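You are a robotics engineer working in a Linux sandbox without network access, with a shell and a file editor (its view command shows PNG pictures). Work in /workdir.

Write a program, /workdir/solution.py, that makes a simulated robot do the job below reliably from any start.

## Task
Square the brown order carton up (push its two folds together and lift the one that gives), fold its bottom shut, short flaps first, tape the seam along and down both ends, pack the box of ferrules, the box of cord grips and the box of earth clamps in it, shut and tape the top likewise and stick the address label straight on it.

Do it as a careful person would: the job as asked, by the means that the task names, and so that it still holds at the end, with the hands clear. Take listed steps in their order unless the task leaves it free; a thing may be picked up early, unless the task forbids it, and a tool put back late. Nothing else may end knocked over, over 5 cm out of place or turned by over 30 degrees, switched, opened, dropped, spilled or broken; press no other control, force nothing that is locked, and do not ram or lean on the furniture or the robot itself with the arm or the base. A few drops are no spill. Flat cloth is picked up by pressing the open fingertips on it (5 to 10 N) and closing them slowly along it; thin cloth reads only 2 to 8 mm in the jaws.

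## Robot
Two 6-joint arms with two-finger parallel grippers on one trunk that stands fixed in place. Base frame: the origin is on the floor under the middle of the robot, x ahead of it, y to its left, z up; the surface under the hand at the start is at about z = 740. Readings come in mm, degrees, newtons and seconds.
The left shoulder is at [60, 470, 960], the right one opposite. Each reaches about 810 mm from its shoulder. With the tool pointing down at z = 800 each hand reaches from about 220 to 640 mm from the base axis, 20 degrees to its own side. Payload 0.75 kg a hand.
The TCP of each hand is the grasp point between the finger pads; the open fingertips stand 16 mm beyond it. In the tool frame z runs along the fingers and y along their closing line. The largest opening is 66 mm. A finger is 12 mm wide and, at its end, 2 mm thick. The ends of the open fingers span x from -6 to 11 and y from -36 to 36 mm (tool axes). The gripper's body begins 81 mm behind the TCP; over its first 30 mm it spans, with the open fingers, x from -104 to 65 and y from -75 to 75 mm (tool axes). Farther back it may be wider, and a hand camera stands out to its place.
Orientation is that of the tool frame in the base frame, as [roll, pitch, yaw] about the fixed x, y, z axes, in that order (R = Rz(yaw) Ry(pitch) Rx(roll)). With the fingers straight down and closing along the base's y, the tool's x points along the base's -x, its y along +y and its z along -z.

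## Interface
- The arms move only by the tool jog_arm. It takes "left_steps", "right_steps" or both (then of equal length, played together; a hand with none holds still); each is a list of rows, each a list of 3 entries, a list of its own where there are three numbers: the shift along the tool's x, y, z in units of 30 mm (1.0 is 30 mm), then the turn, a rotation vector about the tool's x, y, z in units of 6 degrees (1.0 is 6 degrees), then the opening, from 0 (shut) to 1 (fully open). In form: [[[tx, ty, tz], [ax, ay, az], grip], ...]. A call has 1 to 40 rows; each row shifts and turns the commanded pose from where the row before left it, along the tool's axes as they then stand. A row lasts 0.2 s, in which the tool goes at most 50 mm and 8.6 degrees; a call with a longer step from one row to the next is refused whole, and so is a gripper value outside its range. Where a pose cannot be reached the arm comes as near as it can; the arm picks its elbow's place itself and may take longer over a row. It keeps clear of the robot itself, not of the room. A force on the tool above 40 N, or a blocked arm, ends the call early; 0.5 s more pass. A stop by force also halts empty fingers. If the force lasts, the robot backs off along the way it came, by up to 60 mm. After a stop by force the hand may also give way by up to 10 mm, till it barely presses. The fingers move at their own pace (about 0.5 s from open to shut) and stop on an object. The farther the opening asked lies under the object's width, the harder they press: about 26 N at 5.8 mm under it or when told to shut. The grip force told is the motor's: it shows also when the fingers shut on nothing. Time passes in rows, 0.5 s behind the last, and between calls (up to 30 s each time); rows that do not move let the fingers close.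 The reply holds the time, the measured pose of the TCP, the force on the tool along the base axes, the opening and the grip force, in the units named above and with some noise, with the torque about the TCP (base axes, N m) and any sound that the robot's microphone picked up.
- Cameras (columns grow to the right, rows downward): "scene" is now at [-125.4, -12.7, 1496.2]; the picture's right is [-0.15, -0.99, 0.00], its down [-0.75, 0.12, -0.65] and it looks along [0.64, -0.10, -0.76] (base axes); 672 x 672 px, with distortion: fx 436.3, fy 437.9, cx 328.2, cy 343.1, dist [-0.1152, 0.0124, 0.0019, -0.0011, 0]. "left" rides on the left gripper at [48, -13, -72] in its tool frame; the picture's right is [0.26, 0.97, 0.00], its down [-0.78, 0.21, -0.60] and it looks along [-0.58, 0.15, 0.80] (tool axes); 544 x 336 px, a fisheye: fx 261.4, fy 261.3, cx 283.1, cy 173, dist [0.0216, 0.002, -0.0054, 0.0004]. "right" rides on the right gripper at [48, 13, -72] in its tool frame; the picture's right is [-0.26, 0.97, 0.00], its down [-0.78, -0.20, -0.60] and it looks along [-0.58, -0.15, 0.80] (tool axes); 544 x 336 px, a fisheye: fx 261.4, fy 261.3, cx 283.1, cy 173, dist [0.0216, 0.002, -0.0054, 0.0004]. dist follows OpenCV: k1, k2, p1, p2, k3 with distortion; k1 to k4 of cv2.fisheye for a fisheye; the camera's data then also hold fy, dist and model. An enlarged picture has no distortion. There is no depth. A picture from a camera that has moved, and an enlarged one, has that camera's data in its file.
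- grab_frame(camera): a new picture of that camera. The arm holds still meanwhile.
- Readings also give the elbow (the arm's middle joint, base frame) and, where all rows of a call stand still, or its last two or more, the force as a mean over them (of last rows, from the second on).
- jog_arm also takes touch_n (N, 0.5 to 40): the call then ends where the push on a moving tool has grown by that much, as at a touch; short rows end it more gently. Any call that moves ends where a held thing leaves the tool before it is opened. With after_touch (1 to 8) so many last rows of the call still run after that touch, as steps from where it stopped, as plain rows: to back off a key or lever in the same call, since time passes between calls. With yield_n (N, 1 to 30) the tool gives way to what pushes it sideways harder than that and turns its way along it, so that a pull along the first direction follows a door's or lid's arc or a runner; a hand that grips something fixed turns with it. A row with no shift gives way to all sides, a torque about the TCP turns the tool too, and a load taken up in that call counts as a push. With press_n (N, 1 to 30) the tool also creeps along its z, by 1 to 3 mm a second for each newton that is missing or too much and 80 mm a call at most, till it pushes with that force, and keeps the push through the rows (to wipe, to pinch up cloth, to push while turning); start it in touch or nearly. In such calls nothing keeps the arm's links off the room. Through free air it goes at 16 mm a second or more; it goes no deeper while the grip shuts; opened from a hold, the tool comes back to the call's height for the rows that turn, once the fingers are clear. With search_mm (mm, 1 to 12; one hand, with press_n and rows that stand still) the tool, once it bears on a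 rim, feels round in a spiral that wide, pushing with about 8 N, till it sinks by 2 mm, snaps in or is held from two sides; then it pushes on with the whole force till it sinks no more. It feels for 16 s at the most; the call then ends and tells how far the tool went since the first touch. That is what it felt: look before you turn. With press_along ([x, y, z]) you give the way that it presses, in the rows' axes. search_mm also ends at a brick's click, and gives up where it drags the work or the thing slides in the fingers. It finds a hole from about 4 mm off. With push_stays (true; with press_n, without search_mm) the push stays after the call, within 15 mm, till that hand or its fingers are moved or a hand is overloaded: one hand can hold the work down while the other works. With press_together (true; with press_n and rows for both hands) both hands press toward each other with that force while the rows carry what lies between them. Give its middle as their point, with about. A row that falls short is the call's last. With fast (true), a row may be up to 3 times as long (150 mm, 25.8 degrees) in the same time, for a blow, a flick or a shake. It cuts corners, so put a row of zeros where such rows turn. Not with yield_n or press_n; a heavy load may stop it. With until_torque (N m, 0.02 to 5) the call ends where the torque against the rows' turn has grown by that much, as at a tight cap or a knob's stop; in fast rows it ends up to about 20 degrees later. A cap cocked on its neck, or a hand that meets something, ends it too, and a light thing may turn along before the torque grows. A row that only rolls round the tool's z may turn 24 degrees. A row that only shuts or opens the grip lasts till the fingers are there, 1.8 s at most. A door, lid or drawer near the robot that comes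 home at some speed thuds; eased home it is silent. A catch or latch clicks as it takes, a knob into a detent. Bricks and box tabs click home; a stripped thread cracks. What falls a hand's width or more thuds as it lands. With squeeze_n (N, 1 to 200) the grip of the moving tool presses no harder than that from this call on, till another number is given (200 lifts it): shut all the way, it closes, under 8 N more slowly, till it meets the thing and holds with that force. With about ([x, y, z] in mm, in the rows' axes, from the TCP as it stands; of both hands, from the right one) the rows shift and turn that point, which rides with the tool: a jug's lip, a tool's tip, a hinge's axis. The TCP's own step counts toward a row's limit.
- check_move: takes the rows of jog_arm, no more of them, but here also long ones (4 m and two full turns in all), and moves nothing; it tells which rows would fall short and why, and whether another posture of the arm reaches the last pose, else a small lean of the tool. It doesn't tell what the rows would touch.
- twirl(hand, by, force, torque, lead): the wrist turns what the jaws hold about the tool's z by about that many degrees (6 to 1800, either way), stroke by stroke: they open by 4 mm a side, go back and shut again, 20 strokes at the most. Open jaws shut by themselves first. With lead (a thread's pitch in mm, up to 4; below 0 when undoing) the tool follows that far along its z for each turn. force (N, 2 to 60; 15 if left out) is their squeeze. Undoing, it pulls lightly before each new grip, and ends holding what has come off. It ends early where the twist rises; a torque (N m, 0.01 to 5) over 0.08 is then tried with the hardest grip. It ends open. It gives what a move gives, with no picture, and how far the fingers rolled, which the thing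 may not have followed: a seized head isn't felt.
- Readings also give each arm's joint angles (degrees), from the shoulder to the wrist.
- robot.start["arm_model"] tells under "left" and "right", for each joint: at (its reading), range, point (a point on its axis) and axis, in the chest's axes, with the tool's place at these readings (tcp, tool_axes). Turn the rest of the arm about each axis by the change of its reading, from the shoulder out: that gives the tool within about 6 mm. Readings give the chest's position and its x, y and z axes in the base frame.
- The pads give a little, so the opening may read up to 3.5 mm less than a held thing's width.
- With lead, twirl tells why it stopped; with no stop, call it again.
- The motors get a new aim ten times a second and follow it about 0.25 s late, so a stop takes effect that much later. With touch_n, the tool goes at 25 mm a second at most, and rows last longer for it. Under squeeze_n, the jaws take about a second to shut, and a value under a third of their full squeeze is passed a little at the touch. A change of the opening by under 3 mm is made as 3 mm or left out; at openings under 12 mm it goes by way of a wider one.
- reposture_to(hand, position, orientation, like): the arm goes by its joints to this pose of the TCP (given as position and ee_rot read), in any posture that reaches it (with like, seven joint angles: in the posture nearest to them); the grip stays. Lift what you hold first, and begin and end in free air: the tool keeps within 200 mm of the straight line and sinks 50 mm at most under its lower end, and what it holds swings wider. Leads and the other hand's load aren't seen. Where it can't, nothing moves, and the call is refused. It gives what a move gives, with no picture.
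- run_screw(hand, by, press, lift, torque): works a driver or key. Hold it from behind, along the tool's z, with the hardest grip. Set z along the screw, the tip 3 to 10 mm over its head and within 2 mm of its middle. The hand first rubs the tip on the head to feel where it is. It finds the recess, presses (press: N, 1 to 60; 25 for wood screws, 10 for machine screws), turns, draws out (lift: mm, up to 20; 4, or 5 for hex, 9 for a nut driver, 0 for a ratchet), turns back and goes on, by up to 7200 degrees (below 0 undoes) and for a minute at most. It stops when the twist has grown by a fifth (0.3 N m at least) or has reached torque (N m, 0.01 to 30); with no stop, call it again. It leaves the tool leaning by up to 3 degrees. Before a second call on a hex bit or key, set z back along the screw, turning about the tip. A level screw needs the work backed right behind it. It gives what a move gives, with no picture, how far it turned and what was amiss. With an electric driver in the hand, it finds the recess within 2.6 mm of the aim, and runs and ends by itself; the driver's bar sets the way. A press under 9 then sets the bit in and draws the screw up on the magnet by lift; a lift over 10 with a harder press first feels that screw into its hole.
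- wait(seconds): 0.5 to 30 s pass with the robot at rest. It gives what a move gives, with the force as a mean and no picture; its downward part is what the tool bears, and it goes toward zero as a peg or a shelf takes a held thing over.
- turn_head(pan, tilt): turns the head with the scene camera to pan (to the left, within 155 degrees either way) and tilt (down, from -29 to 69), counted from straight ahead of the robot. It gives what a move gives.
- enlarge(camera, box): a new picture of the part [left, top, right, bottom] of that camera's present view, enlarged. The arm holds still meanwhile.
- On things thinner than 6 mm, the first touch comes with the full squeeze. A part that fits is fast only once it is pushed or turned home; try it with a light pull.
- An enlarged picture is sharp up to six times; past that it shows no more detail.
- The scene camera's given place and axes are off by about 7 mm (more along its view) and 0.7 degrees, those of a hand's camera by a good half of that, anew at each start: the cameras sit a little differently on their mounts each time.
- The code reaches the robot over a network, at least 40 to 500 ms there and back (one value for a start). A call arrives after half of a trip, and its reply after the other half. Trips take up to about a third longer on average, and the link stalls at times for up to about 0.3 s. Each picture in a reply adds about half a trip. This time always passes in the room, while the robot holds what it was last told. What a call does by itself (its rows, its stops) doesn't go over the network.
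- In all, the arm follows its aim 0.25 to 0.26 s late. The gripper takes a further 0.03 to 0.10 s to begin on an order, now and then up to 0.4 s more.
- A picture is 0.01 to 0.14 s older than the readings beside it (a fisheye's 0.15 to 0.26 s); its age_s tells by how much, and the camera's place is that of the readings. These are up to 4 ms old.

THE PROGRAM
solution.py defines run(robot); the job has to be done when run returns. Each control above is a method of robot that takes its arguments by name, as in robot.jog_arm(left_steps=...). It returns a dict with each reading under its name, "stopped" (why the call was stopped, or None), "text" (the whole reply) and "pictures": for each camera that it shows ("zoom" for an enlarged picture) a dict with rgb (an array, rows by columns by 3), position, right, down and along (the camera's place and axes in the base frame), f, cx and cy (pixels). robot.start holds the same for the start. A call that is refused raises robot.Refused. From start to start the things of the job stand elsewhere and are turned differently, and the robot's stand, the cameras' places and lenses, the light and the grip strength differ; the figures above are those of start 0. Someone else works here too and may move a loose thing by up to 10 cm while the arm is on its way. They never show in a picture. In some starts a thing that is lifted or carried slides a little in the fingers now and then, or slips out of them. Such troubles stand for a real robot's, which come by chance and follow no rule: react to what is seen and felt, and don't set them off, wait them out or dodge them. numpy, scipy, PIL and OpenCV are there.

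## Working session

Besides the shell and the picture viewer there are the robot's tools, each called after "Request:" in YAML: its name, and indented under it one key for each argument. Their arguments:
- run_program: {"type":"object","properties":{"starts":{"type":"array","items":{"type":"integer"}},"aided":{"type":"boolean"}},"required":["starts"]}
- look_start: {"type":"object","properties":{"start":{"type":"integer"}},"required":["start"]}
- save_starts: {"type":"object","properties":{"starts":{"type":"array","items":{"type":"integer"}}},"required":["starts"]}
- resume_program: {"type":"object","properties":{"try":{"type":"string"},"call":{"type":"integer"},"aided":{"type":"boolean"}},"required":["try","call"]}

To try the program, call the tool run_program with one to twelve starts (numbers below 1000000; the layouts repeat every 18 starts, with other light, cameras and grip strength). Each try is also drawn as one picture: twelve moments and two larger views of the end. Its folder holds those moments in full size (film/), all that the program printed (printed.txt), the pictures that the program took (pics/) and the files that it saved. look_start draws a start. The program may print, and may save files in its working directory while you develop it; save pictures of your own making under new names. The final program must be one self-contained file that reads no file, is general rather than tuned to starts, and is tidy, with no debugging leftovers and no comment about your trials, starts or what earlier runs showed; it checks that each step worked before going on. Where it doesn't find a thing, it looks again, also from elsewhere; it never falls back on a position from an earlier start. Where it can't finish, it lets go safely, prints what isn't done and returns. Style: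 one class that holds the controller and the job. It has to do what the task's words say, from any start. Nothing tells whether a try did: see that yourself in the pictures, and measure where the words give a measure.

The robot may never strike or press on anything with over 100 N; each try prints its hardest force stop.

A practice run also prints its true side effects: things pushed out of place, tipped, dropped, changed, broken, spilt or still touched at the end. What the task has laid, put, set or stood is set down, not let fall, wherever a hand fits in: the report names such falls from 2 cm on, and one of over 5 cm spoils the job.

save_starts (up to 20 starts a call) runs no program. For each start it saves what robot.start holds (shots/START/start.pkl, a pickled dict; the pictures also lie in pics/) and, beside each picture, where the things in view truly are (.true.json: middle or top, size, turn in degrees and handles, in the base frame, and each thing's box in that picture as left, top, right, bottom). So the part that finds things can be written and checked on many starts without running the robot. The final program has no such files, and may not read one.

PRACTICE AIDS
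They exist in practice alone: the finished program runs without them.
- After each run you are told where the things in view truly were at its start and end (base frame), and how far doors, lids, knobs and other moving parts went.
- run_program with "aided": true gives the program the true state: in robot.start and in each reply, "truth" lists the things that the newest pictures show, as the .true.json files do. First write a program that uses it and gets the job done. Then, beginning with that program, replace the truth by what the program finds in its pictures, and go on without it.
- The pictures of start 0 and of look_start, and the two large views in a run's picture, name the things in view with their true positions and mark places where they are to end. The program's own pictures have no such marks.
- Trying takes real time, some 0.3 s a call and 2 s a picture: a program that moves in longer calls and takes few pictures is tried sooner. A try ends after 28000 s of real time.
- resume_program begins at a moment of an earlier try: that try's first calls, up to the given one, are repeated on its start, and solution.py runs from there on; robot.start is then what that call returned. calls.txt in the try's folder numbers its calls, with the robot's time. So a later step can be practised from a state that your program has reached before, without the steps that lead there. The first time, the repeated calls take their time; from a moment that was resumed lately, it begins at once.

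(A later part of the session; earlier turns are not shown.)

```bash
cd /workdir && cat src/b_motion.py harness.py build.sh
```

```text
class Packer:
    """The controller of both arms, what it sees, and the job.  A step that fails raises RuntimeError."""

    def __init__(self, robot):
        self.robot = robot
        self.now = robot.start
        self.offset = {hand: np.zeros(6) for hand in SIDE}
        self.trim = {hand: np.zeros(6) for hand in SIDE}
        self.slack = {hand: np.zeros(6) for hand in SIDE}
        self.aim = {hand: self.joints(hand) for hand in SIDE}
        self.goal = {hand: (self.joints(hand), 66.0, np.zeros(3)) for hand in SIDE}
        self.adrift = set(SIDE)
        self.carried = {hand: np.zeros((0, 3)) for hand in SIDE}
        self.heard = ''
        self.scene_error = np.zeros(6)
        self.tint = np.ones(3)
        self.obstacles = {'platform': (vec(-325, 0, 833), 0, 500, 900), 'unknown': (vec(600, 0, 862), 0, 400, 900)}

    # ------------------------------------------------------------------ moving the arms

    def joints(self, hand):
        return np.delete(self.now[hand + '_joint angles'], 2) + self.offset[hand]

    def pose(self, hand):
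        return forward(hand, self.joints(hand))

    def target(self, hand):
        return forward(hand, self.goal[hand][0])

    def width(self, hand):
        return self.now[hand + '_grip_width']

    def deflection(self, hand, q, force):
        """How far the soft joints give when the fingertips push with a force."""
        tip, _, points, directions = arm_chain(hand, q)
        return np.degrees(np.cross(directions, tip - points) @ force / 1000 / STIFFNESS)

    def plan_rows(self, hand, path):
        """Rows along a path of (joints, opening, force), each with the controller's state after it."""
        aim, slack = self.aim[hand], self.slack[hand]
        q, _, force = self.goal[hand]
        last = q + self.deflection(hand, q, force)
        rows = []
        for step in path:
            loaded = step[0] + self.deflection(hand, step[0], step[2])
            slack = np.clip(slack + (loaded - last) / 0.3, -1, 1)
            tip, axes = forward(hand, aim)
            aim, last = loaded - self.offset[hand] + self.trim[hand] + FRICTION * slack, loaded
            to, onto = forward(hand, aim)
            shift = axes.T @ (to - onto @ TIP - tip) + TIP
            rows.append((shift, turn_of(axes.T @ onto), step, aim, slack))
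        return rows

    def play(self, paths, **options):
        """Runs joint paths together.  False where a force or a limit ended them early."""
        count = max(map(len, paths.values()))
        paths = {hand: path + path[-1:] * (count - len(path)) for hand, path in paths.items()}
        while count:
            rows = {hand: self.plan_rows(hand, path[:40]) for hand, path in paths.items()}
            steps = {}
            for hand, planned in rows.items():
                steps[hand + '_steps'] = [[(shift / 30).tolist(), (turn / 6).tolist(), step[1] / 66]
                                          for shift, turn, step, _, _ in planned]
            long = [i for planned in rows.values() for i, row in enumerate(planned)
                    if norm(row[0]) > 49 or norm(row[1]) > 8.5]
            if long:
                self.split_row(paths, min(long))
                count += 1
                if count > 600:
                    raise RuntimeError('a move could not be cut into rows')
                continue
            self.now = self.robot.jog_arm(**steps, **options)
            text = self.now['text']
            self.heard += ' '.join(re.findall(r'heard.*', text))
            stopped = bool(self.now['stopped']) or 'out of reach' in text
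            done = min(count, 40)
            if stopped:
                row = re.search(r'row (\d+)', text)
                done = int(np.clip(int(row.group(1)), 1, done)) if row else done
            for hand, planned in rows.items():
                self.goal[hand], self.aim[hand], self.slack[hand] = planned[done - 1][2:]
            if stopped:
                self.adrift.update(paths)
                self.aim.update({hand: self.joints(hand) - self.offset[hand] for hand in paths})
                if 'held thing left' not in text:
                    self.goal.update({hand: (self.joints(hand), self.goal[hand][1], np.zeros(3)) for hand in paths})
                    return False
            paths = {hand: path[done:] for hand, path in paths.items()}
            count -= done
        return True

    def split_row(self, paths, index):
        for hand, path in paths.items():
            before = path[index - 1] if index else (self.aim[hand] + self.offset[hand] - self.trim[hand],
                                                    self.goal[hand][1], np.zeros(3))
            path.insert(index, tuple((a + b) / 2 for a, b in zip(before, path[index])))

    def move(self, speed=12, turn=5, rest=1, left=None, right=None, **options):
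        """Straight moves through waypoints (fingertips, axes[, opening[, force]]); None keeps a part."""
        ways = {hand: way if isinstance(way, list) else [way]
                for hand, way in (('left', left), ('right', right)) if way is not None}
        last = {hand: (*self.target(hand), *self.goal[hand][1:]) for hand in ways}
        paths = {hand: [] for hand in ways}
        for i in range(max(map(len, ways.values()))):
            ends = {}
            for hand, way in ways.items():
                given = (*way[min(i, len(way) - 1)], None, None)
                ends[hand] = [old if new is None else new for old, new in zip(last[hand][:3], given)]
                ends[hand].append(np.zeros(3) if given[3] is None else given[3])
            count = int(np.ceil(max(max(norm(end[0] - last[hand][0]) / speed, norm(end[3] - last[hand][3]) / 3,
                                        norm(turn_of(end[1] @ last[hand][1].T)) / turn, 1)
                                    for hand, end in ends.items())))
            for (hand, end), part in itertools.product(ends.items(), np.arange(1, count + 1) / count):
                tip, axes, opening, force = last[hand]
                axes = spin(part * turn_of(end[1] @ axes.T)) @ axes
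                q = inverse(hand, tip + part * (end[0] - tip), axes, self.goal[hand][0][4] < 0)
                if q is None:
                    raise RuntimeError(f'the {hand} hand cannot reach {np.round(end[0])}')
                paths[hand].append((q, opening + part * (end[2] - opening), force + part * (end[3] - force)))
            last = ends
        return self.play({hand: path + path[-1:] * rest for hand, path in paths.items()}, **options)

    def shift(self, hand, by, speed=15):
        return self.move(speed, **{hand: (self.target(hand)[0] + by, None)})

    def grip(self, hand, opening, rows=3):
        q, _, force = self.goal[hand]
        return self.play({hand: [(q, opening, force)] * rows})

    def settle(self, *hands):
        """Makes up for sag and friction, with the hands in free air."""
        for _ in range(3):
            off = [hand for hand in hands if norm(self.pose(hand)[0] - self.target(hand)[0]) > 1.5]
            if not off:
                break
            for hand in off:
                self.trim[hand] += 0.8 * (self.goal[hand][0] - self.joints(hand))
            self.play({hand: [self.goal[hand]] * 2 for hand in off})

    def anchor(self, hand):
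        """Gives the arm an absolute command, so that later rows start from a known one."""
        read = self.joints(hand) - self.offset[hand]
        tip, axes = forward(hand, read)
        try:
            self.now = self.robot.reposture_to(
                hand=hand, position=(tip - axes @ TIP).tolist(), like=np.insert(read, 2, 0).tolist(),
                orientation=Rotation.from_matrix(axes).as_euler('xyz', degrees=True).tolist())
        except self.robot.Refused:
            return
        self.aim[hand], self.trim[hand] = read, np.zeros(6)
        self.adrift.discard(hand)

    # ------------------------------------------------------------------ free ways

    def clearance(self, hand, q, opening, ignore=()):
        """The least distance of the hand, its load and the forearm from the table and the things."""
        tip, axes, joints, _ = arm_chain(hand, q)
        points = np.vstack([hand_hull(hand, round(opening)), self.carried[hand]]) @ axes.T + tip
        points = np.vstack([points, np.linspace(joints[2], joints[3], 6) - 35 * Z])
        least = np.inf if 'table' in ignore else points[:, 2].min() - TABLE
        for name, (top, yaw, half_length, half_width) in self.obstacles.items():
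            if name not in ignore:
                local = (points - top) @ spin(Z * yaw)
                gaps = np.c_[abs(local[:, :2]) - (half_length, half_width), local[:, 2]]
                least = min(least, (np.linalg.norm(np.maximum(gaps, 0), axis=1) + np.minimum(gaps.max(1), 0)).min())
        return least

    def joint_line(self, start, end, pace=1.0):
        """Steps along a straight line of the joints; the wrist passes its straight posture in one step."""
        if start[4] * end[4] < 0 and abs(end[4] - start[4]) > 7:
            middle = start + (end - start) * start[4] / (start[4] - end[4])
            step = np.eye(6)[4] * 3 * np.sign(end[4])
            return self.joint_line(start, middle - step, pace) + [middle + step] + \
                self.joint_line(middle + step, end, pace)
        count = int(np.max(abs(end - start) / JOINT_STEP) / pace) + 1
        return list(np.linspace(start, end, count + 1)[1:])

    def route(self, hand, end, opening, pace):
        """The shortest clear way of the joints, straight or by way of raised postures."""
        start = self.goal[hand][0]
        need = min(15, *(self.clearance(hand, q, opening) - 3 for q in (start, end)))

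        def raised(q):
            tip, axes = forward(hand, q)
            found = [inverse(hand, tip + lift * Z + aside * SIDE[hand] * Y, axes, q[4] < 0)
                     for lift, aside in ((50, 0), (110, 0), (180, 0), (260, 0), (110, 80), (200, 120))]
            return [[]] + [[q] for q in found if q is not None]

        ways = [[start, *first, *middle, *second, end]
                for first, second, middle in itertools.product(raised(start), raised(end), ([], [PARK]))]
        for way in sorted(ways, key=lambda way: np.max(abs(np.diff(way, axis=0)) / JOINT_STEP, axis=1).sum()):
            path = [q for a, b in zip(way, way[1:]) for q in self.joint_line(a, b, pace)]
            if all(self.clearance(hand, q, opening) >= need for q in path):
                return path
        raise RuntimeError(f'no clear way for the {hand} hand')

    def travel(self, pace=1.0, **ends):
        """Takes hands through free air to (fingertips, axes, opening[, flipped wrist]) or (joints, opening)."""
        paths = {}
        for hand, end in ends.items():
            if len(end) == 2:
                q, opening = end
            else:
                q, opening = inverse(hand, end[0], end[1], *end[3:]), end[2]
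            if q is None:
                raise RuntimeError(f'the {hand} hand cannot reach {np.round(end[0])}')
            if hand in self.adrift:
                self.anchor(hand)
            path = self.route(hand, q, max(opening, self.goal[hand][1]), pace)
            paths[hand] = [(q, opening, np.zeros(3)) for q in path + path[-1:]]
        if not self.play(paths):
            raise RuntimeError('a hand was stopped on its way')
        for hand in ends:
            self.trim[hand] += 0.8 * (self.goal[hand][0] - self.joints(hand))

    def park(self, *hands):
        away = [hand for hand in hands or SIDE if norm(self.goal[hand][0] - PARK) > 1]
        if away:
            self.travel(**{hand: (PARK, 66) for hand in away})

    def best_posture(self, hand, choices, ignore=(), margin=8):
        """The first choice whose poses (fingertips, axes, opening) are all in reach and clear, else the clearest."""
        best = None
        for choice, poses in choices:
            joints = [inverse(hand, *pose[:2]) for pose in poses]
            if any(q is None or q[4] * np.sign(joints[0][4]) < 10 or q[2] < 25 for q in joints):
                continue
            gap = min(self.clearance(hand, q, pose[2], ignore) for q, pose in zip(joints, poses))
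            if gap >= margin:
                return choice
            if gap > 0 and (best is None or gap > best[0]):
                best = (gap, choice)

import sys, os, pickle, time, traceback, glob
import numpy as np, cv2
import job
from job import *
np.set_printoptions(precision=1, suppress=True, linewidth=220, legacy='1.25')
class Spy:
    def __init__(s,robot,d): s.r=robot; s.d=d; s.start=robot.start; s.Refused=robot.Refused
    def __getattr__(s,n):
        f=getattr(s.r,n)
        def g(**k):
            d=s.d; d.calls+=1
            try: r=f(**k)
            except s.r.Refused as e: print('   ! refused',n,str(e)[:160]); raise
            if r.get('pictures') and 'truth' in r:
                t=r['truth']; d.truth={x['name']:x for x in (t['things'] if isinstance(t,dict) else t)}
            extra=[l for l in r['text'].split('\n') if l.startswith(('stopped','heard','right hand out','left hand out')) or 'reach' in l]
            if extra: print(f'   ! #{d.calls}',' | '.join(extra).split('; the commanded')[0].replace('the force on the tool changed by as much as was asked','touch')[:170]+(' '+extra[-1] if len(extra)>1 and extra[-1].startswith('heard') else ''))
            return r
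        return g
class Dev(Packer):
    def __init__(s,robot):
        s.calls=0; s.truth={}; s.stage=0
        super().__init__(Spy(robot,s))
        if s.now['clock']>0:
            k=s.key(); f=min(glob.glob('/workdir/ck/*.pkl'),key=lambda f:sum(abs(float(a)-float(b)) for a,b in zip(f[12:-4].split('_'),k.split('_'))))
            now=s.now; s.__dict__.update(pickle.load(open(f,'rb'))); s.now=now; print('resumed',f[12:],k,'stage',s.stage)
    def key(s): return '%.1f_%.0f_%.0f_%.0f'%(s.now['clock'],*s.now['left_position'][:2],s.now['right_position'][0])
    def keep(s,name=''):
        s.now=s.robot.wait(seconds=.5)
        d={k:v for k,v in s.__dict__.items() if k not in('robot','now','view')}
        if 'overview' in d: d['overview']=dict(d['overview'],rgb=np.zeros(d['overview']['rgb'].shape[:2],bool))
        pickle.dump(d,open(f'/workdir/ck/{s.key()}.pkl','wb')); print(f'== {name} done: call {s.calls} t={s.now["clock"]:.0f}',flush=True)
    def tell(s,h):
        p,R=s.pose(h); c,Rc=s.target(h)
        print(f"   #{s.calls} {h[0].upper()}",p,'err',p-c,turn_of(R@Rc.T),'w',s.width(h),s.now[h+'_gripper_force'],'q',s.joints(h).round().astype(int))
    def true_carton(s):
        T={k.replace('brown order carton','').strip():v for k,v in s.truth.items() if k.startswith('brown order carton')}
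        o=''; c=T.get(''); th=T['left wall']['now'] if 'left wall' in T else 180-T['back wall']['now'] if 'back wall' in T else None
        if c:
            f=vec(*c['centre']); lie=s.carton['lie']; t=th or s.carton['angle']
            if c['tilt']<45: y=c['yaw']+90; C=f+70*cosd(t)*heading(c['yaw'])
            elif lie=='side': y=np.nan; C=f-72*Y
            else:
                y=wrap(c['yaw'],180); C=f-72*np.cross(Z,heading(y))+70*cosd(t)*heading(c['yaw'])
            o=f"err {(s.carton['centre']-C)[:2]} {s.carton['yaw']-y:.1f} z{f[2]:.0f} tilt {c['tilt']}"
        return o+f' th {th} '+' '.join(f"{k[0]}{k.split()[1][0].upper()}{v['now']:.0f}" for k,v in sorted(T.items()) if 'flap' in k and abs(v['now'])>3)
    def fit_carton(s,view,guess,reach,swing,loose):
        k,q=super().fit_carton(view,guess,reach,swing,loose); old=getattr(s,'carton',None); s.carton=k
        print(f"   #{s.calls} {k['lie']}",k['centre'][:2],f"yaw {k['yaw']:.1f} ang {k['angle']:.0f}",np.round(k['flaps']).astype(int),f'q{q:.2f} |',s.true_carton()); s.carton=old
        s.draw(view,outline(carton_faces(k),view['position'])[0]); return k,q
    def draw(s,view,pts,name=''):
        im=np.clip(view['rgb'][...,::-1],0,255).astype(np.uint8).copy()
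        for u in project(view,pts): cv2.circle(im,tuple(int(x) for x in np.round(u)),1,(255,0,0),-1)
        cv2.imwrite(f'fit{s.calls:04d}{name}.jpg',im)
    def calibrate(s,views,flat):
        pickle.dump([dict(v,rgb=np.clip(v['rgb'],0,255).astype(np.uint8)) for v in views],open('views.pkl','wb'))
        r=super().calibrate(views,flat); print('   cal',r,s.scene_error,s.offset['left'],s.offset['right']); return r
    def survey(s):
        super().survey(); print('   gun',s.gun['centre'][:2],round(s.gun['yaw']),'tray',s.tray['centre'][:2],round(s.tray['yaw']),'label',s.label['centre'][:2],round(s.label['yaw']),'near/far',s.near,s.far,'cloth' in s.obstacles)
    def go(s,stages):
        for i,(name,f) in enumerate(stages):
            if i<s.stage: continue
            try: f()
            except Exception:
                print('FAILED',name,traceback.format_exc(limit=-3)[-600:]); [s.tell(h) for h in SIDE]; return False
            s.stage=i+1; s.keep(name)
        return True
#!/bin/sh
cd /workdir; cat src/[a-z]_*.py > job.py
```

```bash
cd /workdir && cat src/c_calib.py src/d_vision.py src/e_survey.py
```

```text
    # ------------------------------------------------------------------ pictures and calibration

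    def camera(self, picture, error=np.zeros(6)):
        axes = np.column_stack([picture['right'], picture['down'], picture['along']])
        return dict(picture, position=picture['position'] + error[:3], axes=spin(error[3:]) @ axes)

    def look(self, centre, radius):
        """An enlarged picture round a point, with true camera place and even colours."""
        pixel = project(self.overview, centre)
        half = radius * self.overview['f'] / norm(centre - self.overview['position'])
        size = self.overview['rgb'].shape[1::-1]
        box = np.clip(np.r_[pixel - half, pixel + half], 0, [*size, *size])
        reply = self.robot.enlarge(camera='scene', box=[int(edge) for edge in box])
        view = self.camera(reply['pictures']['zoom'], self.scene_error)
        view['rgb'] = (view['rgb'] * self.tint).astype(np.float32)
        return view

    def plan_view(self, views, points):
        """The colours at points, blended from the views that show them."""
        total, weights = np.zeros(points.shape), np.zeros(points.shape[:-1])
        for view in views:
            pixels = project(view, points)
            inside = np.minimum(pixels, np.subtract(view['rgb'].shape[1::-1], 1) - pixels).min(-1)
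            weight = np.clip(inside, 0, 200) ** 2 * ((points - view['position']) @ view['axes'][:, 2] > 20)
            total += sample(view['rgb'], pixels) * weight[..., None]
            weights += weight
        return (total / np.maximum(weights, 1e-9)[..., None]).astype(np.float32)

    def table_grid(self, z=TABLE, step=1):
        xs, ys = np.arange(190, 780, step), np.arange(-720, 520, step)
        return lattice(xs, ys, (z,)).reshape(len(xs), len(ys), 3)

    def woody(self, image):
        hue, saturation, value = cv2.split(cv2.cvtColor(cv2.GaussianBlur(image, (0, 0), 1), cv2.COLOR_RGB2HSV))
        return (hue > 16) & (hue < 68) & (saturation > 0.14) & (saturation < 0.69) & (value > 75)

    def grain(self, image):
        grey = np.log(image.mean(2) + 10)
        band = cv2.GaussianBlur(grey, (0, 0), 1.2) - cv2.GaussianBlur(grey, (0, 0), 6)
        return band / np.sqrt(cv2.GaussianBlur(band * band, (0, 0), 8) + 1e-5)

    def match_grain(self, view, surface, reference, usable, reach, half=20):
        """Pairs of places where a hand camera and the scene camera show the same patch of the table."""
        image = self.plan_view([view], surface)
        whole = cv2.erode(self.woody(image).astype(np.uint8), np.ones((2 * half + 7,) * 2, np.uint8), borderValue=0)
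        grain, pairs = self.grain(image), []
        for i, j in np.argwhere(whole[::16, ::16]) * 16:
            top, left = max(0, i - half - reach), max(0, j - half - reach)
            fit = cv2.matchTemplate(reference[top:i + half + reach + 1, left:j + half + reach + 1],
                                    grain[i - half:i + half + 1, j - half:j + half + 1], cv2.TM_CCOEFF_NORMED)
            _, peak, _, (u, v) = cv2.minMaxLoc(fit)
            found = (top + v + half, left + u + half)
            if peak > 0.45 and 0 < u < fit.shape[1] - 1 and 0 < v < fit.shape[0] - 1 and usable[found]:
                fine = [(a - b) / (2 * (a + b - 2 * peak) - 1e-9) for a, b in (fit[[v - 1, v + 1], u], fit[v, [u - 1, u + 1]])]
                pairs.append((surface[i, j], surface[found] + vec(*fine, 0)))
        return np.array(pairs).reshape(-1, 2, 3)

    def register(self, picture, surface, reference, usable):
        """Rays of a hand camera and the places on the table that they truly meet, or None."""
        error = np.zeros(6)
        for reach, scale in ((48, 6), (16, 2), (5, 0.6)):
            view = self.camera(picture, error)
            pairs = self.match_grain(view, surface, reference, usable, reach)
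            if len(pairs) < 12:
                return None
            rays, places = (pairs[:, 0] - view['position']) @ view['axes'], pairs[:, 1]

            def misses(trial):
                moved = self.camera(picture, trial)
                hits = on_height(moved['position'], rays @ moved['axes'].T, places[:, 2])
                return np.r_[(hits - places)[:, :2].ravel(), scale * trial / (15, 15, 15, 4, 4, 4)]

            for width in (3 * scale, scale):
                error = least_squares(misses, error, loss='cauchy', f_scale=width).x
        good = np.flatnonzero(np.linalg.norm(misses(error)[:-6].reshape(-1, 2), axis=1) < 1)
        if len(good) < max(30, 0.4 * len(pairs)):
            return None
        good = good[np.linspace(0, len(good) - 1, 30).astype(int)]
        return rays[good], places[good]

    def fingertip_rays(self, pictures):
        """Rays to the outer corners of both open fingertips, which all pictures of a hand share."""
        grey = np.percentile([picture['rgb'].mean(2) for picture in pictures], 70, axis=0)
        dark = (grey < 0.55 * np.median(grey[40:100, 200:340])).astype(np.uint8)
        dark[:70] = dark[:, :120] = dark[:, -120:] = 0
        _, labels, stats, _ = cv2.connectedComponentsWithStats(cv2.morphologyEx(dark, cv2.MORPH_OPEN, np.ones((2, 2))))
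        fingers = sorted(np.argsort(-stats[1:, 4])[:2] + 1, key=lambda label: stats[label, 0])
        corners = []
        for label, inward in zip(fingers, (1, -1)):
            pixels = np.argwhere(labels == label)[:, ::-1]
            corners.append(pixels[np.argmin(pixels @ (-0.5 * inward, 1))])
        return fisheye_rays(pictures[0], np.array(corners)) if len(corners) == 2 else None

    def calibrate(self, views, flat):
        """Finds the joints' offsets and the cameras' errors from the wood grain that all cameras see."""
        surface = self.table_grid()
        across, along, _ = np.moveaxis((surface - flat['centre']) @ spin(Z * flat['yaw']), -1, 0)
        card = (abs(along) < 172) & (abs(across) < 127)
        surface[card, 2] = np.interp(along[card], (-170, 30, 170), (749, 753, 747))
        image = self.plan_view(views, surface)
        reference = self.grain(image)
        usable = cv2.erode(self.woody(image).astype(np.uint8), np.ones((31, 31), np.uint8))
        sights, mounts, corners = [], {}, {}
        for hand in SIDE:
            pictures = []
            for posture in SURVEY_POSTURES:
                self.travel(**{hand: (vec(*posture), 66)})
                self.grip(hand, 66, rows=1)
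                picture = self.robot.grab_frame(camera=hand)['pictures'][hand]
                pictures.append(picture)
                read = self.joints(hand) - self.offset[hand]
                tip, axes = forward(hand, read)
                mounts[hand] = (axes.T @ (picture['position'] - tip), axes.T @ self.camera(picture)['axes'])
                found = self.register(picture, surface, reference, usable)
                if found:
                    sights.append((hand, read, mounts[hand], *found))
            self.park(hand)
            corners[hand] = self.fingertip_rays(pictures)
        if any(sum(sight[0] == hand for sight in sights) < 4 for hand in SIDE):
            return False
        eye = views[0]['position']

        def misses(values):
            scene, arms = values[:6], dict(zip(SIDE, values[6:].reshape(2, 12)))
            out = [values / np.r_[5, 5, 5, 0.6, 0.6, 0.6, np.tile([3] * 6 + [4] * 3 + [0.4] * 3, 2)]]
            for hand, read, (place, turn), rays, places in sights:
                tip, axes = forward(hand, read + arms[hand][:6])
                hits = on_height(tip + axes @ (place + arms[hand][6:9]),
                                 rays @ (axes @ spin(arms[hand][9:]) @ turn).T, places[:, 2])
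                true = on_height(eye + scene[:3], (places - eye) @ spin(scene[3:]).T, places[:, 2])
                out.append((hits - true)[:, :2].ravel() / 1.5)
            for hand, (place, turn) in mounts.items():
                if corners[hand] is not None:
                    hits = on_height(place + arms[hand][6:9], corners[hand] @ (spin(arms[hand][9:]) @ turn).T, 0)
                    out.append((hits[:, :2] - [(5.4, -33.9), (5.4, 33.1)]).ravel() / 0.5)
            return np.concatenate(out)

        fit = least_squares(misses, np.zeros(30), loss='soft_l1')
        if np.median(abs(fit.fun)) > 1:
            return False
        self.scene_error = self.scene_error + fit.x[:6]
        for hand, arm in zip(SIDE, fit.x[6:].reshape(2, 12)):
            self.offset[hand] = arm[:6]
        return True

    # ------------------------------------------------------------------ finding things

    def edge_field(self, image, scale):
        """Per pixel, how clear an edge is there, as the cosine and sine of twice its direction."""
        smooth = cv2.GaussianBlur(np.log(image + 12), (0, 0), scale)
        gx, gy = (cv2.Sobel(smooth, -1, *order) * scale / 8 for order in ((1, 0), (0, 1)))
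        xx, yy, xy = (gx * gx).sum(2), (gy * gy).sum(2), (gx * gy).sum(2)
        field = np.dstack([yy - xx, -2 * xy]) / (xx + yy + 0.06 ** 2)[..., None]
        return cv2.GaussianBlur(field, (0, 0), 0.7 * scale)

    def agreement(self, view, field, points, directions, shifts=np.zeros((1, 3))):
        """How much of some edges the picture shows, for each of some shifts, and how much it could show."""
        along = project(view, points + directions) - project(view, points)
        twice = (along[:, 0] + 1j * along[:, 1]) ** 2
        twice /= np.sqrt(abs(twice)) + 1e-9
        seen = sample(field, project(view, points + shifts[:, None]))
        return seen[..., 0] @ twice.real + seen[..., 1] @ twice.imag, abs(twice).sum() + 1e-9

    def sweep(self, view, faces_at, start, reach, swing, paint=None, keep=3):
        """The likeliest places (x, y, yaw) of a shape, within reach and swing of start."""
        field = self.edge_field(view['rgb'], 2.5)
        span = np.arange(-reach, reach + 1, 5)
        shifts = lattice(span, span, (0,))
        found = []
        for yaw in start[2] + np.arange(-swing, swing + 1, 4):
            faces = faces_at(vec(start[0], start[1], yaw))
            scores, most = self.agreement(view, field, *outline(faces, view['position'], 14), shifts)
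            scores /= most
            if paint is not None:
                inside = faces[0, 0] + lattice((0.15, 0.5, 0.85), (0.2, 0.5, 0.8)) @ faces[0, 1:]
                scores += 0.5 * sample(paint, project(view, inside + shifts[:, None])).mean(1)
            found.append((scores.max(), vec(*(start[:2] + shifts[scores.argmax(), :2]), yaw)))
        return [place for _, place in sorted(found, key=lambda item: -item[0])[:keep]]

    def fit_carton(self, view, guess, reach, swing, loose):
        """The carton that fits a view best, and how well.  loose maps flaps to the range of their folds."""
        def shaped(values):
            rest = values[3:] if len(values) > 3 else (guess['angle'], *guess['flaps'])
            return dict(guess, centre=vec(values[0], values[1], 0), yaw=values[2], angle=rest[0], flaps=list(rest[1:]))

        def measure(values, field):
            seen, most = self.agreement(view, field, *outline(carton_faces(shaped(values)), view['position']))
            return seen[0], most

        def score(values, field):
            seen, most = measure(values, field)
            return seen - 0.2 * most - 0.02 * (values[3] - guess['angle']) ** 2

        coarse, fine = (self.edge_field(view['rgb'], scale) for scale in (2, 1))
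        flat = guess['angle'] < 10
        steps = vec(3, 3, 1.5, 0 if flat else 2, *[4 * (i in loose) for i in range(4)])
        fits = []
        for place in self.sweep(view, lambda v: carton_faces(shaped(v)), vec(*guess['centre'][:2], guess['yaw']),
                                reach, swing):
            values = climb(lambda v: score(v, coarse), np.r_[place, guess['angle'], guess['flaps']],
                           steps * (np.arange(8) < 4), 2)[0]
            for i, (low, high) in loose.items():
                trials = [np.where(np.arange(8) == 4 + i, fold, values) for fold in np.arange(low, high + 1, 2.5)]
                values = max(trials, key=lambda v: score(v, fine))
            fits.append((score(values, fine), values))
        values = climb(lambda v: score(v, fine), max(fits, key=lambda fit: fit[0])[1], steps / 2)[0]
        seen, most = measure(values, fine)
        return shaped(values), seen / most

    def fit_block(self, view, size, z, start, reach, swing, paint):
        """The place (x, y, yaw) of a block whose top is at z and has the colour that paint marks, and how well it fits."""
        def faces_at(values):
            return block_faces(level(values, z), values[2], size)[:5 if size[2] else 1]

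        def score(values):
            faces = faces_at(values)
            seen, most = self.agreement(view, fine, *outline(faces[:1], view['position'], 4))
            inside = faces[0, 0] + lattice(np.linspace(0.08, 0.92, 5), np.linspace(0.1, 0.9, 4)) @ faces[0, 1:]
            return seen[0] / most * min(1, 0.3 + sample(paint, project(view, inside)).mean())

        fine = self.edge_field(view['rgb'], 1.2)
        places = self.sweep(view, faces_at, start, reach, swing, paint, keep=5)
        return max((climb(score, place, (2, 2, 2)) for place in places), key=lambda fit: fit[1])

    def colours(self, image):
        """Masks of the colours by which the things are known."""
        smooth = cv2.GaussianBlur(image, (0, 0), 1)
        hue, saturation, value = cv2.split(cv2.cvtColor(smooth, cv2.COLOR_RGB2HSV))
        masks = {'blue': (abs(hue - 220) < 25) & (saturation > 0.35) & (value > 35),
                 'green': (abs(hue - 135) < 42) & (saturation > 0.28) & (value > 35),
                 'orange': (abs(hue - 29) < 12) & (saturation > 0.68) & (value > 60),
                 'white': (saturation < 0.3) & (value > 140),
                 'brown': (abs(hue - 31) < 12) & (abs(saturation - 0.45) < 0.17) & (value > 70),
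                 'wood': (abs(hue - 36) < 14) & (abs(saturation - 0.5) < 0.18) & (value > 70),
                 'dark': value < 95}
        return {name: mask.astype(np.float32) for name, mask in masks.items()}

    def blobs(self, mask, grid, least, bridge=3):
        """The patches of a mask as arrays of places, the largest first."""
        closed = cv2.morphologyEx(mask.astype(np.uint8), cv2.MORPH_CLOSE, np.ones((bridge, bridge)))
        _, labels, stats, _ = cv2.connectedComponentsWithStats(cv2.morphologyEx(closed, cv2.MORPH_OPEN, np.ones((3, 3))))
        return [grid[labels == label] for label in np.argsort(-stats[1:, 4]) + 1 if stats[label, 4] >= least]

    def rectangle(self, places):
        """Middle, heading of the long side, length and width of the rectangle round some places."""
        middle, (first, second), yaw = cv2.minAreaRect(places[:, :2].astype(np.float32))
        return vec(*middle, places[0, 2]), wrap(yaw + 90 * (first < second), 180), max(first, second), min(first, second)

    def find_gun(self, views):
        """The middle and heading of the lying tape gun, from its green hub and handle."""
        grid = self.table_grid(794)
        masks = self.colours(self.plan_view(views, grid))
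        patches = self.blobs(masks['green'], grid, 1200)
        eye = views[0]['position']
        for hub, handle in itertools.permutations(patches[:6], 2):
            middle, _, length, width = self.rectangle(hub)
            rear = on_height(eye, handle - eye, 775).mean(0)
            if 45 < width and length < 85 and self.rectangle(handle)[2] > 90 and abs(norm((middle - rear)[:2]) - 130) < 22:
                yaw = bearing(hub.mean(0) - rear) - 10.4
                return {'centre': level(hub.mean(0) - spin(Z * yaw) @ vec(35, 7.5, 0), 769), 'yaw': yaw}
        return None

    def find_tray(self, views):
        grid = self.table_grid(748)
        for patch in self.blobs(self.colours(self.plan_view(views, grid))['blue'], grid, 5000, bridge=9):
            middle, yaw, length, width = self.rectangle(patch)
            if 230 < length < 330 and 120 < width < 175:
                return {'centre': middle, 'yaw': yaw}
        return None

    def find_label(self, views):
        """The middle of the label on its feeder and the heading from its free end into the feeder."""
        grid = self.table_grid(815)
        masks = self.colours(self.plan_view(views, grid))
        for patch in self.blobs(masks['white'], grid, 3000, bridge=7):
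            middle, yaw, length, width = self.rectangle(patch)
            if abs(length - 100) < 12 and abs(width - 64) < 10:
                beside = middle + lattice((-15, 10, 35), (-43, 43), (0,)) @ spin(Z * yaw).T
                if self.colours(self.plan_view(views, beside[None]))['dark'].mean() > 0.5:
                    return {'centre': middle, 'yaw': yaw}
        return None

    def find_surroundings(self, views):
        """The table's near edge, and the leaflet and the cloth as obstacles."""
        grid = self.table_grid(step=2)
        masks = self.colours(self.plan_view(views, grid))
        lane = (grid[0, :, 1] > self.gun['centre'][1] + 100) & (grid[0, :, 1] < self.tray['centre'][1] - 100)
        self.near = grid[np.argmax(np.convolve(masks['wood'][:, lane].mean(1) > 0.8, np.ones(8), 'valid') == 8), 0, 0]
        self.far = grid[-1, 0, 0]
        for patch in self.blobs(masks['white'] * (grid[..., 0] > 480), grid, 1500)[:1]:
            ends = [patch[np.argmin(patch @ vec(1, side * 0.7, 0))] for side in (1, -1)]
            if norm(ends[1] - ends[0]) > 250:
                yaw = bearing(ends[1] - ends[0]) - 90
                self.far = min(end[0] for end in ends)
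                for back in (0, 30, 60, 90):
                    top = level((ends[0] + ends[1]) / 2 + (back + 60) * heading(yaw), 800 + 2.3 * back)
                    self.obstacles[f'leaflet {back}'] = (top, yaw, 60, 212)
        for patch in self.blobs(masks['orange'] * (grid[..., 1] > self.tray['centre'][1]), grid, 1000)[:1]:
            corner = patch.min(0)
            self.obstacles['cloth'] = (level(corner + (130, 120, 0), 855), 0, 150, 130)

    def find_box(self, view, name, start, reach, swing, z=744):
        size = BOXES[name]
        paint = self.colours(view['rgb'])['brown' if name == 'ferrules' else 'white']
        place, quality = self.fit_block(view, size, z + size[2], start, reach, swing, paint)
        return {'centre': level(place, z + size[2]), 'yaw': wrap(place[2], 180), 'quality': quality}

    def white_balance(self, views):
        """The gains that give the bare table its usual colour."""
        image = self.plan_view(views, self.table_grid(step=4))
        wood = image[self.woody(image)]
        return WOOD / np.median(wood[wood.sum(1) > np.percentile(wood.sum(1), 45)], axis=0)

    def table_views(self):
        return [self.look(vec(450, y, TABLE), 250) for y in (-530, -240, 50, 340)]

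    def mark_obstacles(self):
        self.obstacles['tray'] = (level(self.tray['centre'], 791), self.tray['yaw'], 146, 71)
        self.obstacles['feeder'] = (level(self.label['centre'] + 22 * heading(self.label['yaw']), 817),
                                    self.label['yaw'], 72, 61)
        self.obstacles['gun'] = (level(self.gun['centre'], 799), self.gun['yaw'], 155, 64)

    def locate(self, loose=None, reach=30, swing=12, **expected):
        """Finds the carton near where it is expected, or else farther off."""
        guess = dict(self.carton, **expected)
        best = None
        for reach, swing in ((reach, swing), (130, 44)):
            height = TABLE + (5 if guess['angle'] < 10 else 100)
            view = self.look(level(guess['centre'], height), 190 + reach)
            fit = self.fit_carton(view, guess, reach, swing, loose or {})
            best = fit if best is None or fit[1] > best[1] else best
            if best[1] > 0.3:
                break
        if best[1] < 0.17:
            raise RuntimeError('the carton is not to be seen as expected')
        self.carton, self.view = best[0], view
        faces = carton_faces(self.carton)
        corners = np.vstack([faces[:, 0], faces[:, 0] + faces[:, 2], faces.sum(1)])
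        extent = abs((corners - self.carton['centre']) @ spin(Z * self.carton['yaw'])).max(0)
        self.obstacles['carton'] = (level(self.carton['centre'], extent[2]), self.carton['yaw'], *extent[:2])
        return self.carton

    def survey(self):
        """Finds all things of the job and calibrates the arms against the scene camera."""
        self.park()
        for _ in range(3):
            line = vec(420, -120, 800) - self.robot.start['pictures']['scene']['position']
            self.robot.turn_head(pan=bearing(line), tilt=float(np.degrees(np.arcsin(-unit(line)[2]))))
            self.overview = self.camera(self.robot.grab_frame(camera='scene')['pictures']['scene'])
            self.tint = self.tint * self.white_balance([dict(self.overview, rgb=self.overview['rgb'] * self.tint)])
            views = self.table_views()
            self.gun, self.tray, self.label = self.find_gun(views), self.find_tray(views), self.find_label(views)
            if not (self.gun and self.tray and self.label):
                continue
            self.carton = {'lie': 'tube', 'angle': 2, 'flaps': [0] * 4, 'yaw': 0,
                           'centre': level((self.gun['centre'] + self.tray['centre']) / 2, 0)}
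            if self.calibrate(views, self.locate(reach=130, swing=32)):
                break
        else:
            raise RuntimeError('the things of the job could not be made out')
        views = [dict(view, **{key: self.camera(self.overview, self.scene_error)[key] for key in ('position', 'axes')})
                 for view in views]
        self.gun, self.tray, self.label = (self.find_gun(views) or self.gun, self.find_tray(views) or self.tray,
                                           self.find_label(views) or self.label)
        self.find_surroundings(views)
        self.mark_obstacles()
        del self.obstacles['unknown']
        self.locate()
```

```bash
cd /workdir && cat solution.py
```

```text
import sys; sys.path.insert(0,'/workdir')
from harness import *
def label(d):
    L=d.label['centre']; e=heading(d.label['yaw']); f=np.cross(Z,e)
    def see(at=None,r=130):
        d.look(L if at is None else at,r); x=d.truth.get('address label'); print('     ',x and [x[k] for k in('centre','size','yaw','tilt','foot_top_z')]); d.tell('left')
    g=spin(-35*Z)@e; t=25
    R=frame(g*cosd(t)-Z*sind(t),-np.cross(Z,g))
    P=L-36*e+16*f
    d.travel(left=(P-45*g+10*Z,R,24)); d.settle('left')
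    d.move(8,left=(P,R)); d.grip('left',0,5)
    d.move(8,left=[(P+15*Z-10*e,R),(P+60*Z-60*e,R)]); see()
    d.move(12,left=(P+130*Z-70*e,R)); see(P+130*Z-20*e)
    Q=vec(350,-80,752); R2=frame(g*cosd(42)-Z*sind(42),-np.cross(Z,g))
    d.travel(left=(Q+130*Z,R,0)); d.settle('left'); see(Q+110*Z+40*X)
    d.move(10,left=(Q+70*Z-20*e,R2)); see(Q+40*Z+40*X)
    d.move(6,left=(Q+30*Z-5*e,R2)); see(Q+40*X)
    d.move(4,left=(Q+8*Z,R2)); see(Q+40*X)
    RR=frame(-Z,-X); S=Q+60*e-16*f
    d.travel(right=(S+70*Z+20*e,RR,0)); d.move(6,right=[(S+10*Z,RR),(S,RR,0,-6*Z)]); see(Q+40*X)
    d.grip('left',14,3); see(Q+40*X)
    d.move(6,left=[(Q+12*Z-45*g,R2),(Q+80*Z-60*g,R2)]); see(Q+40*X)
    d.move(6,right=[(S-60*e,RR,0,-6*Z),(S-60*e+60*Z,RR)]); d.park(); see(Q+40*X)
def run(robot):
    d=Dev(robot); d.go([('survey',d.survey),('label',lambda:label(d))])
```

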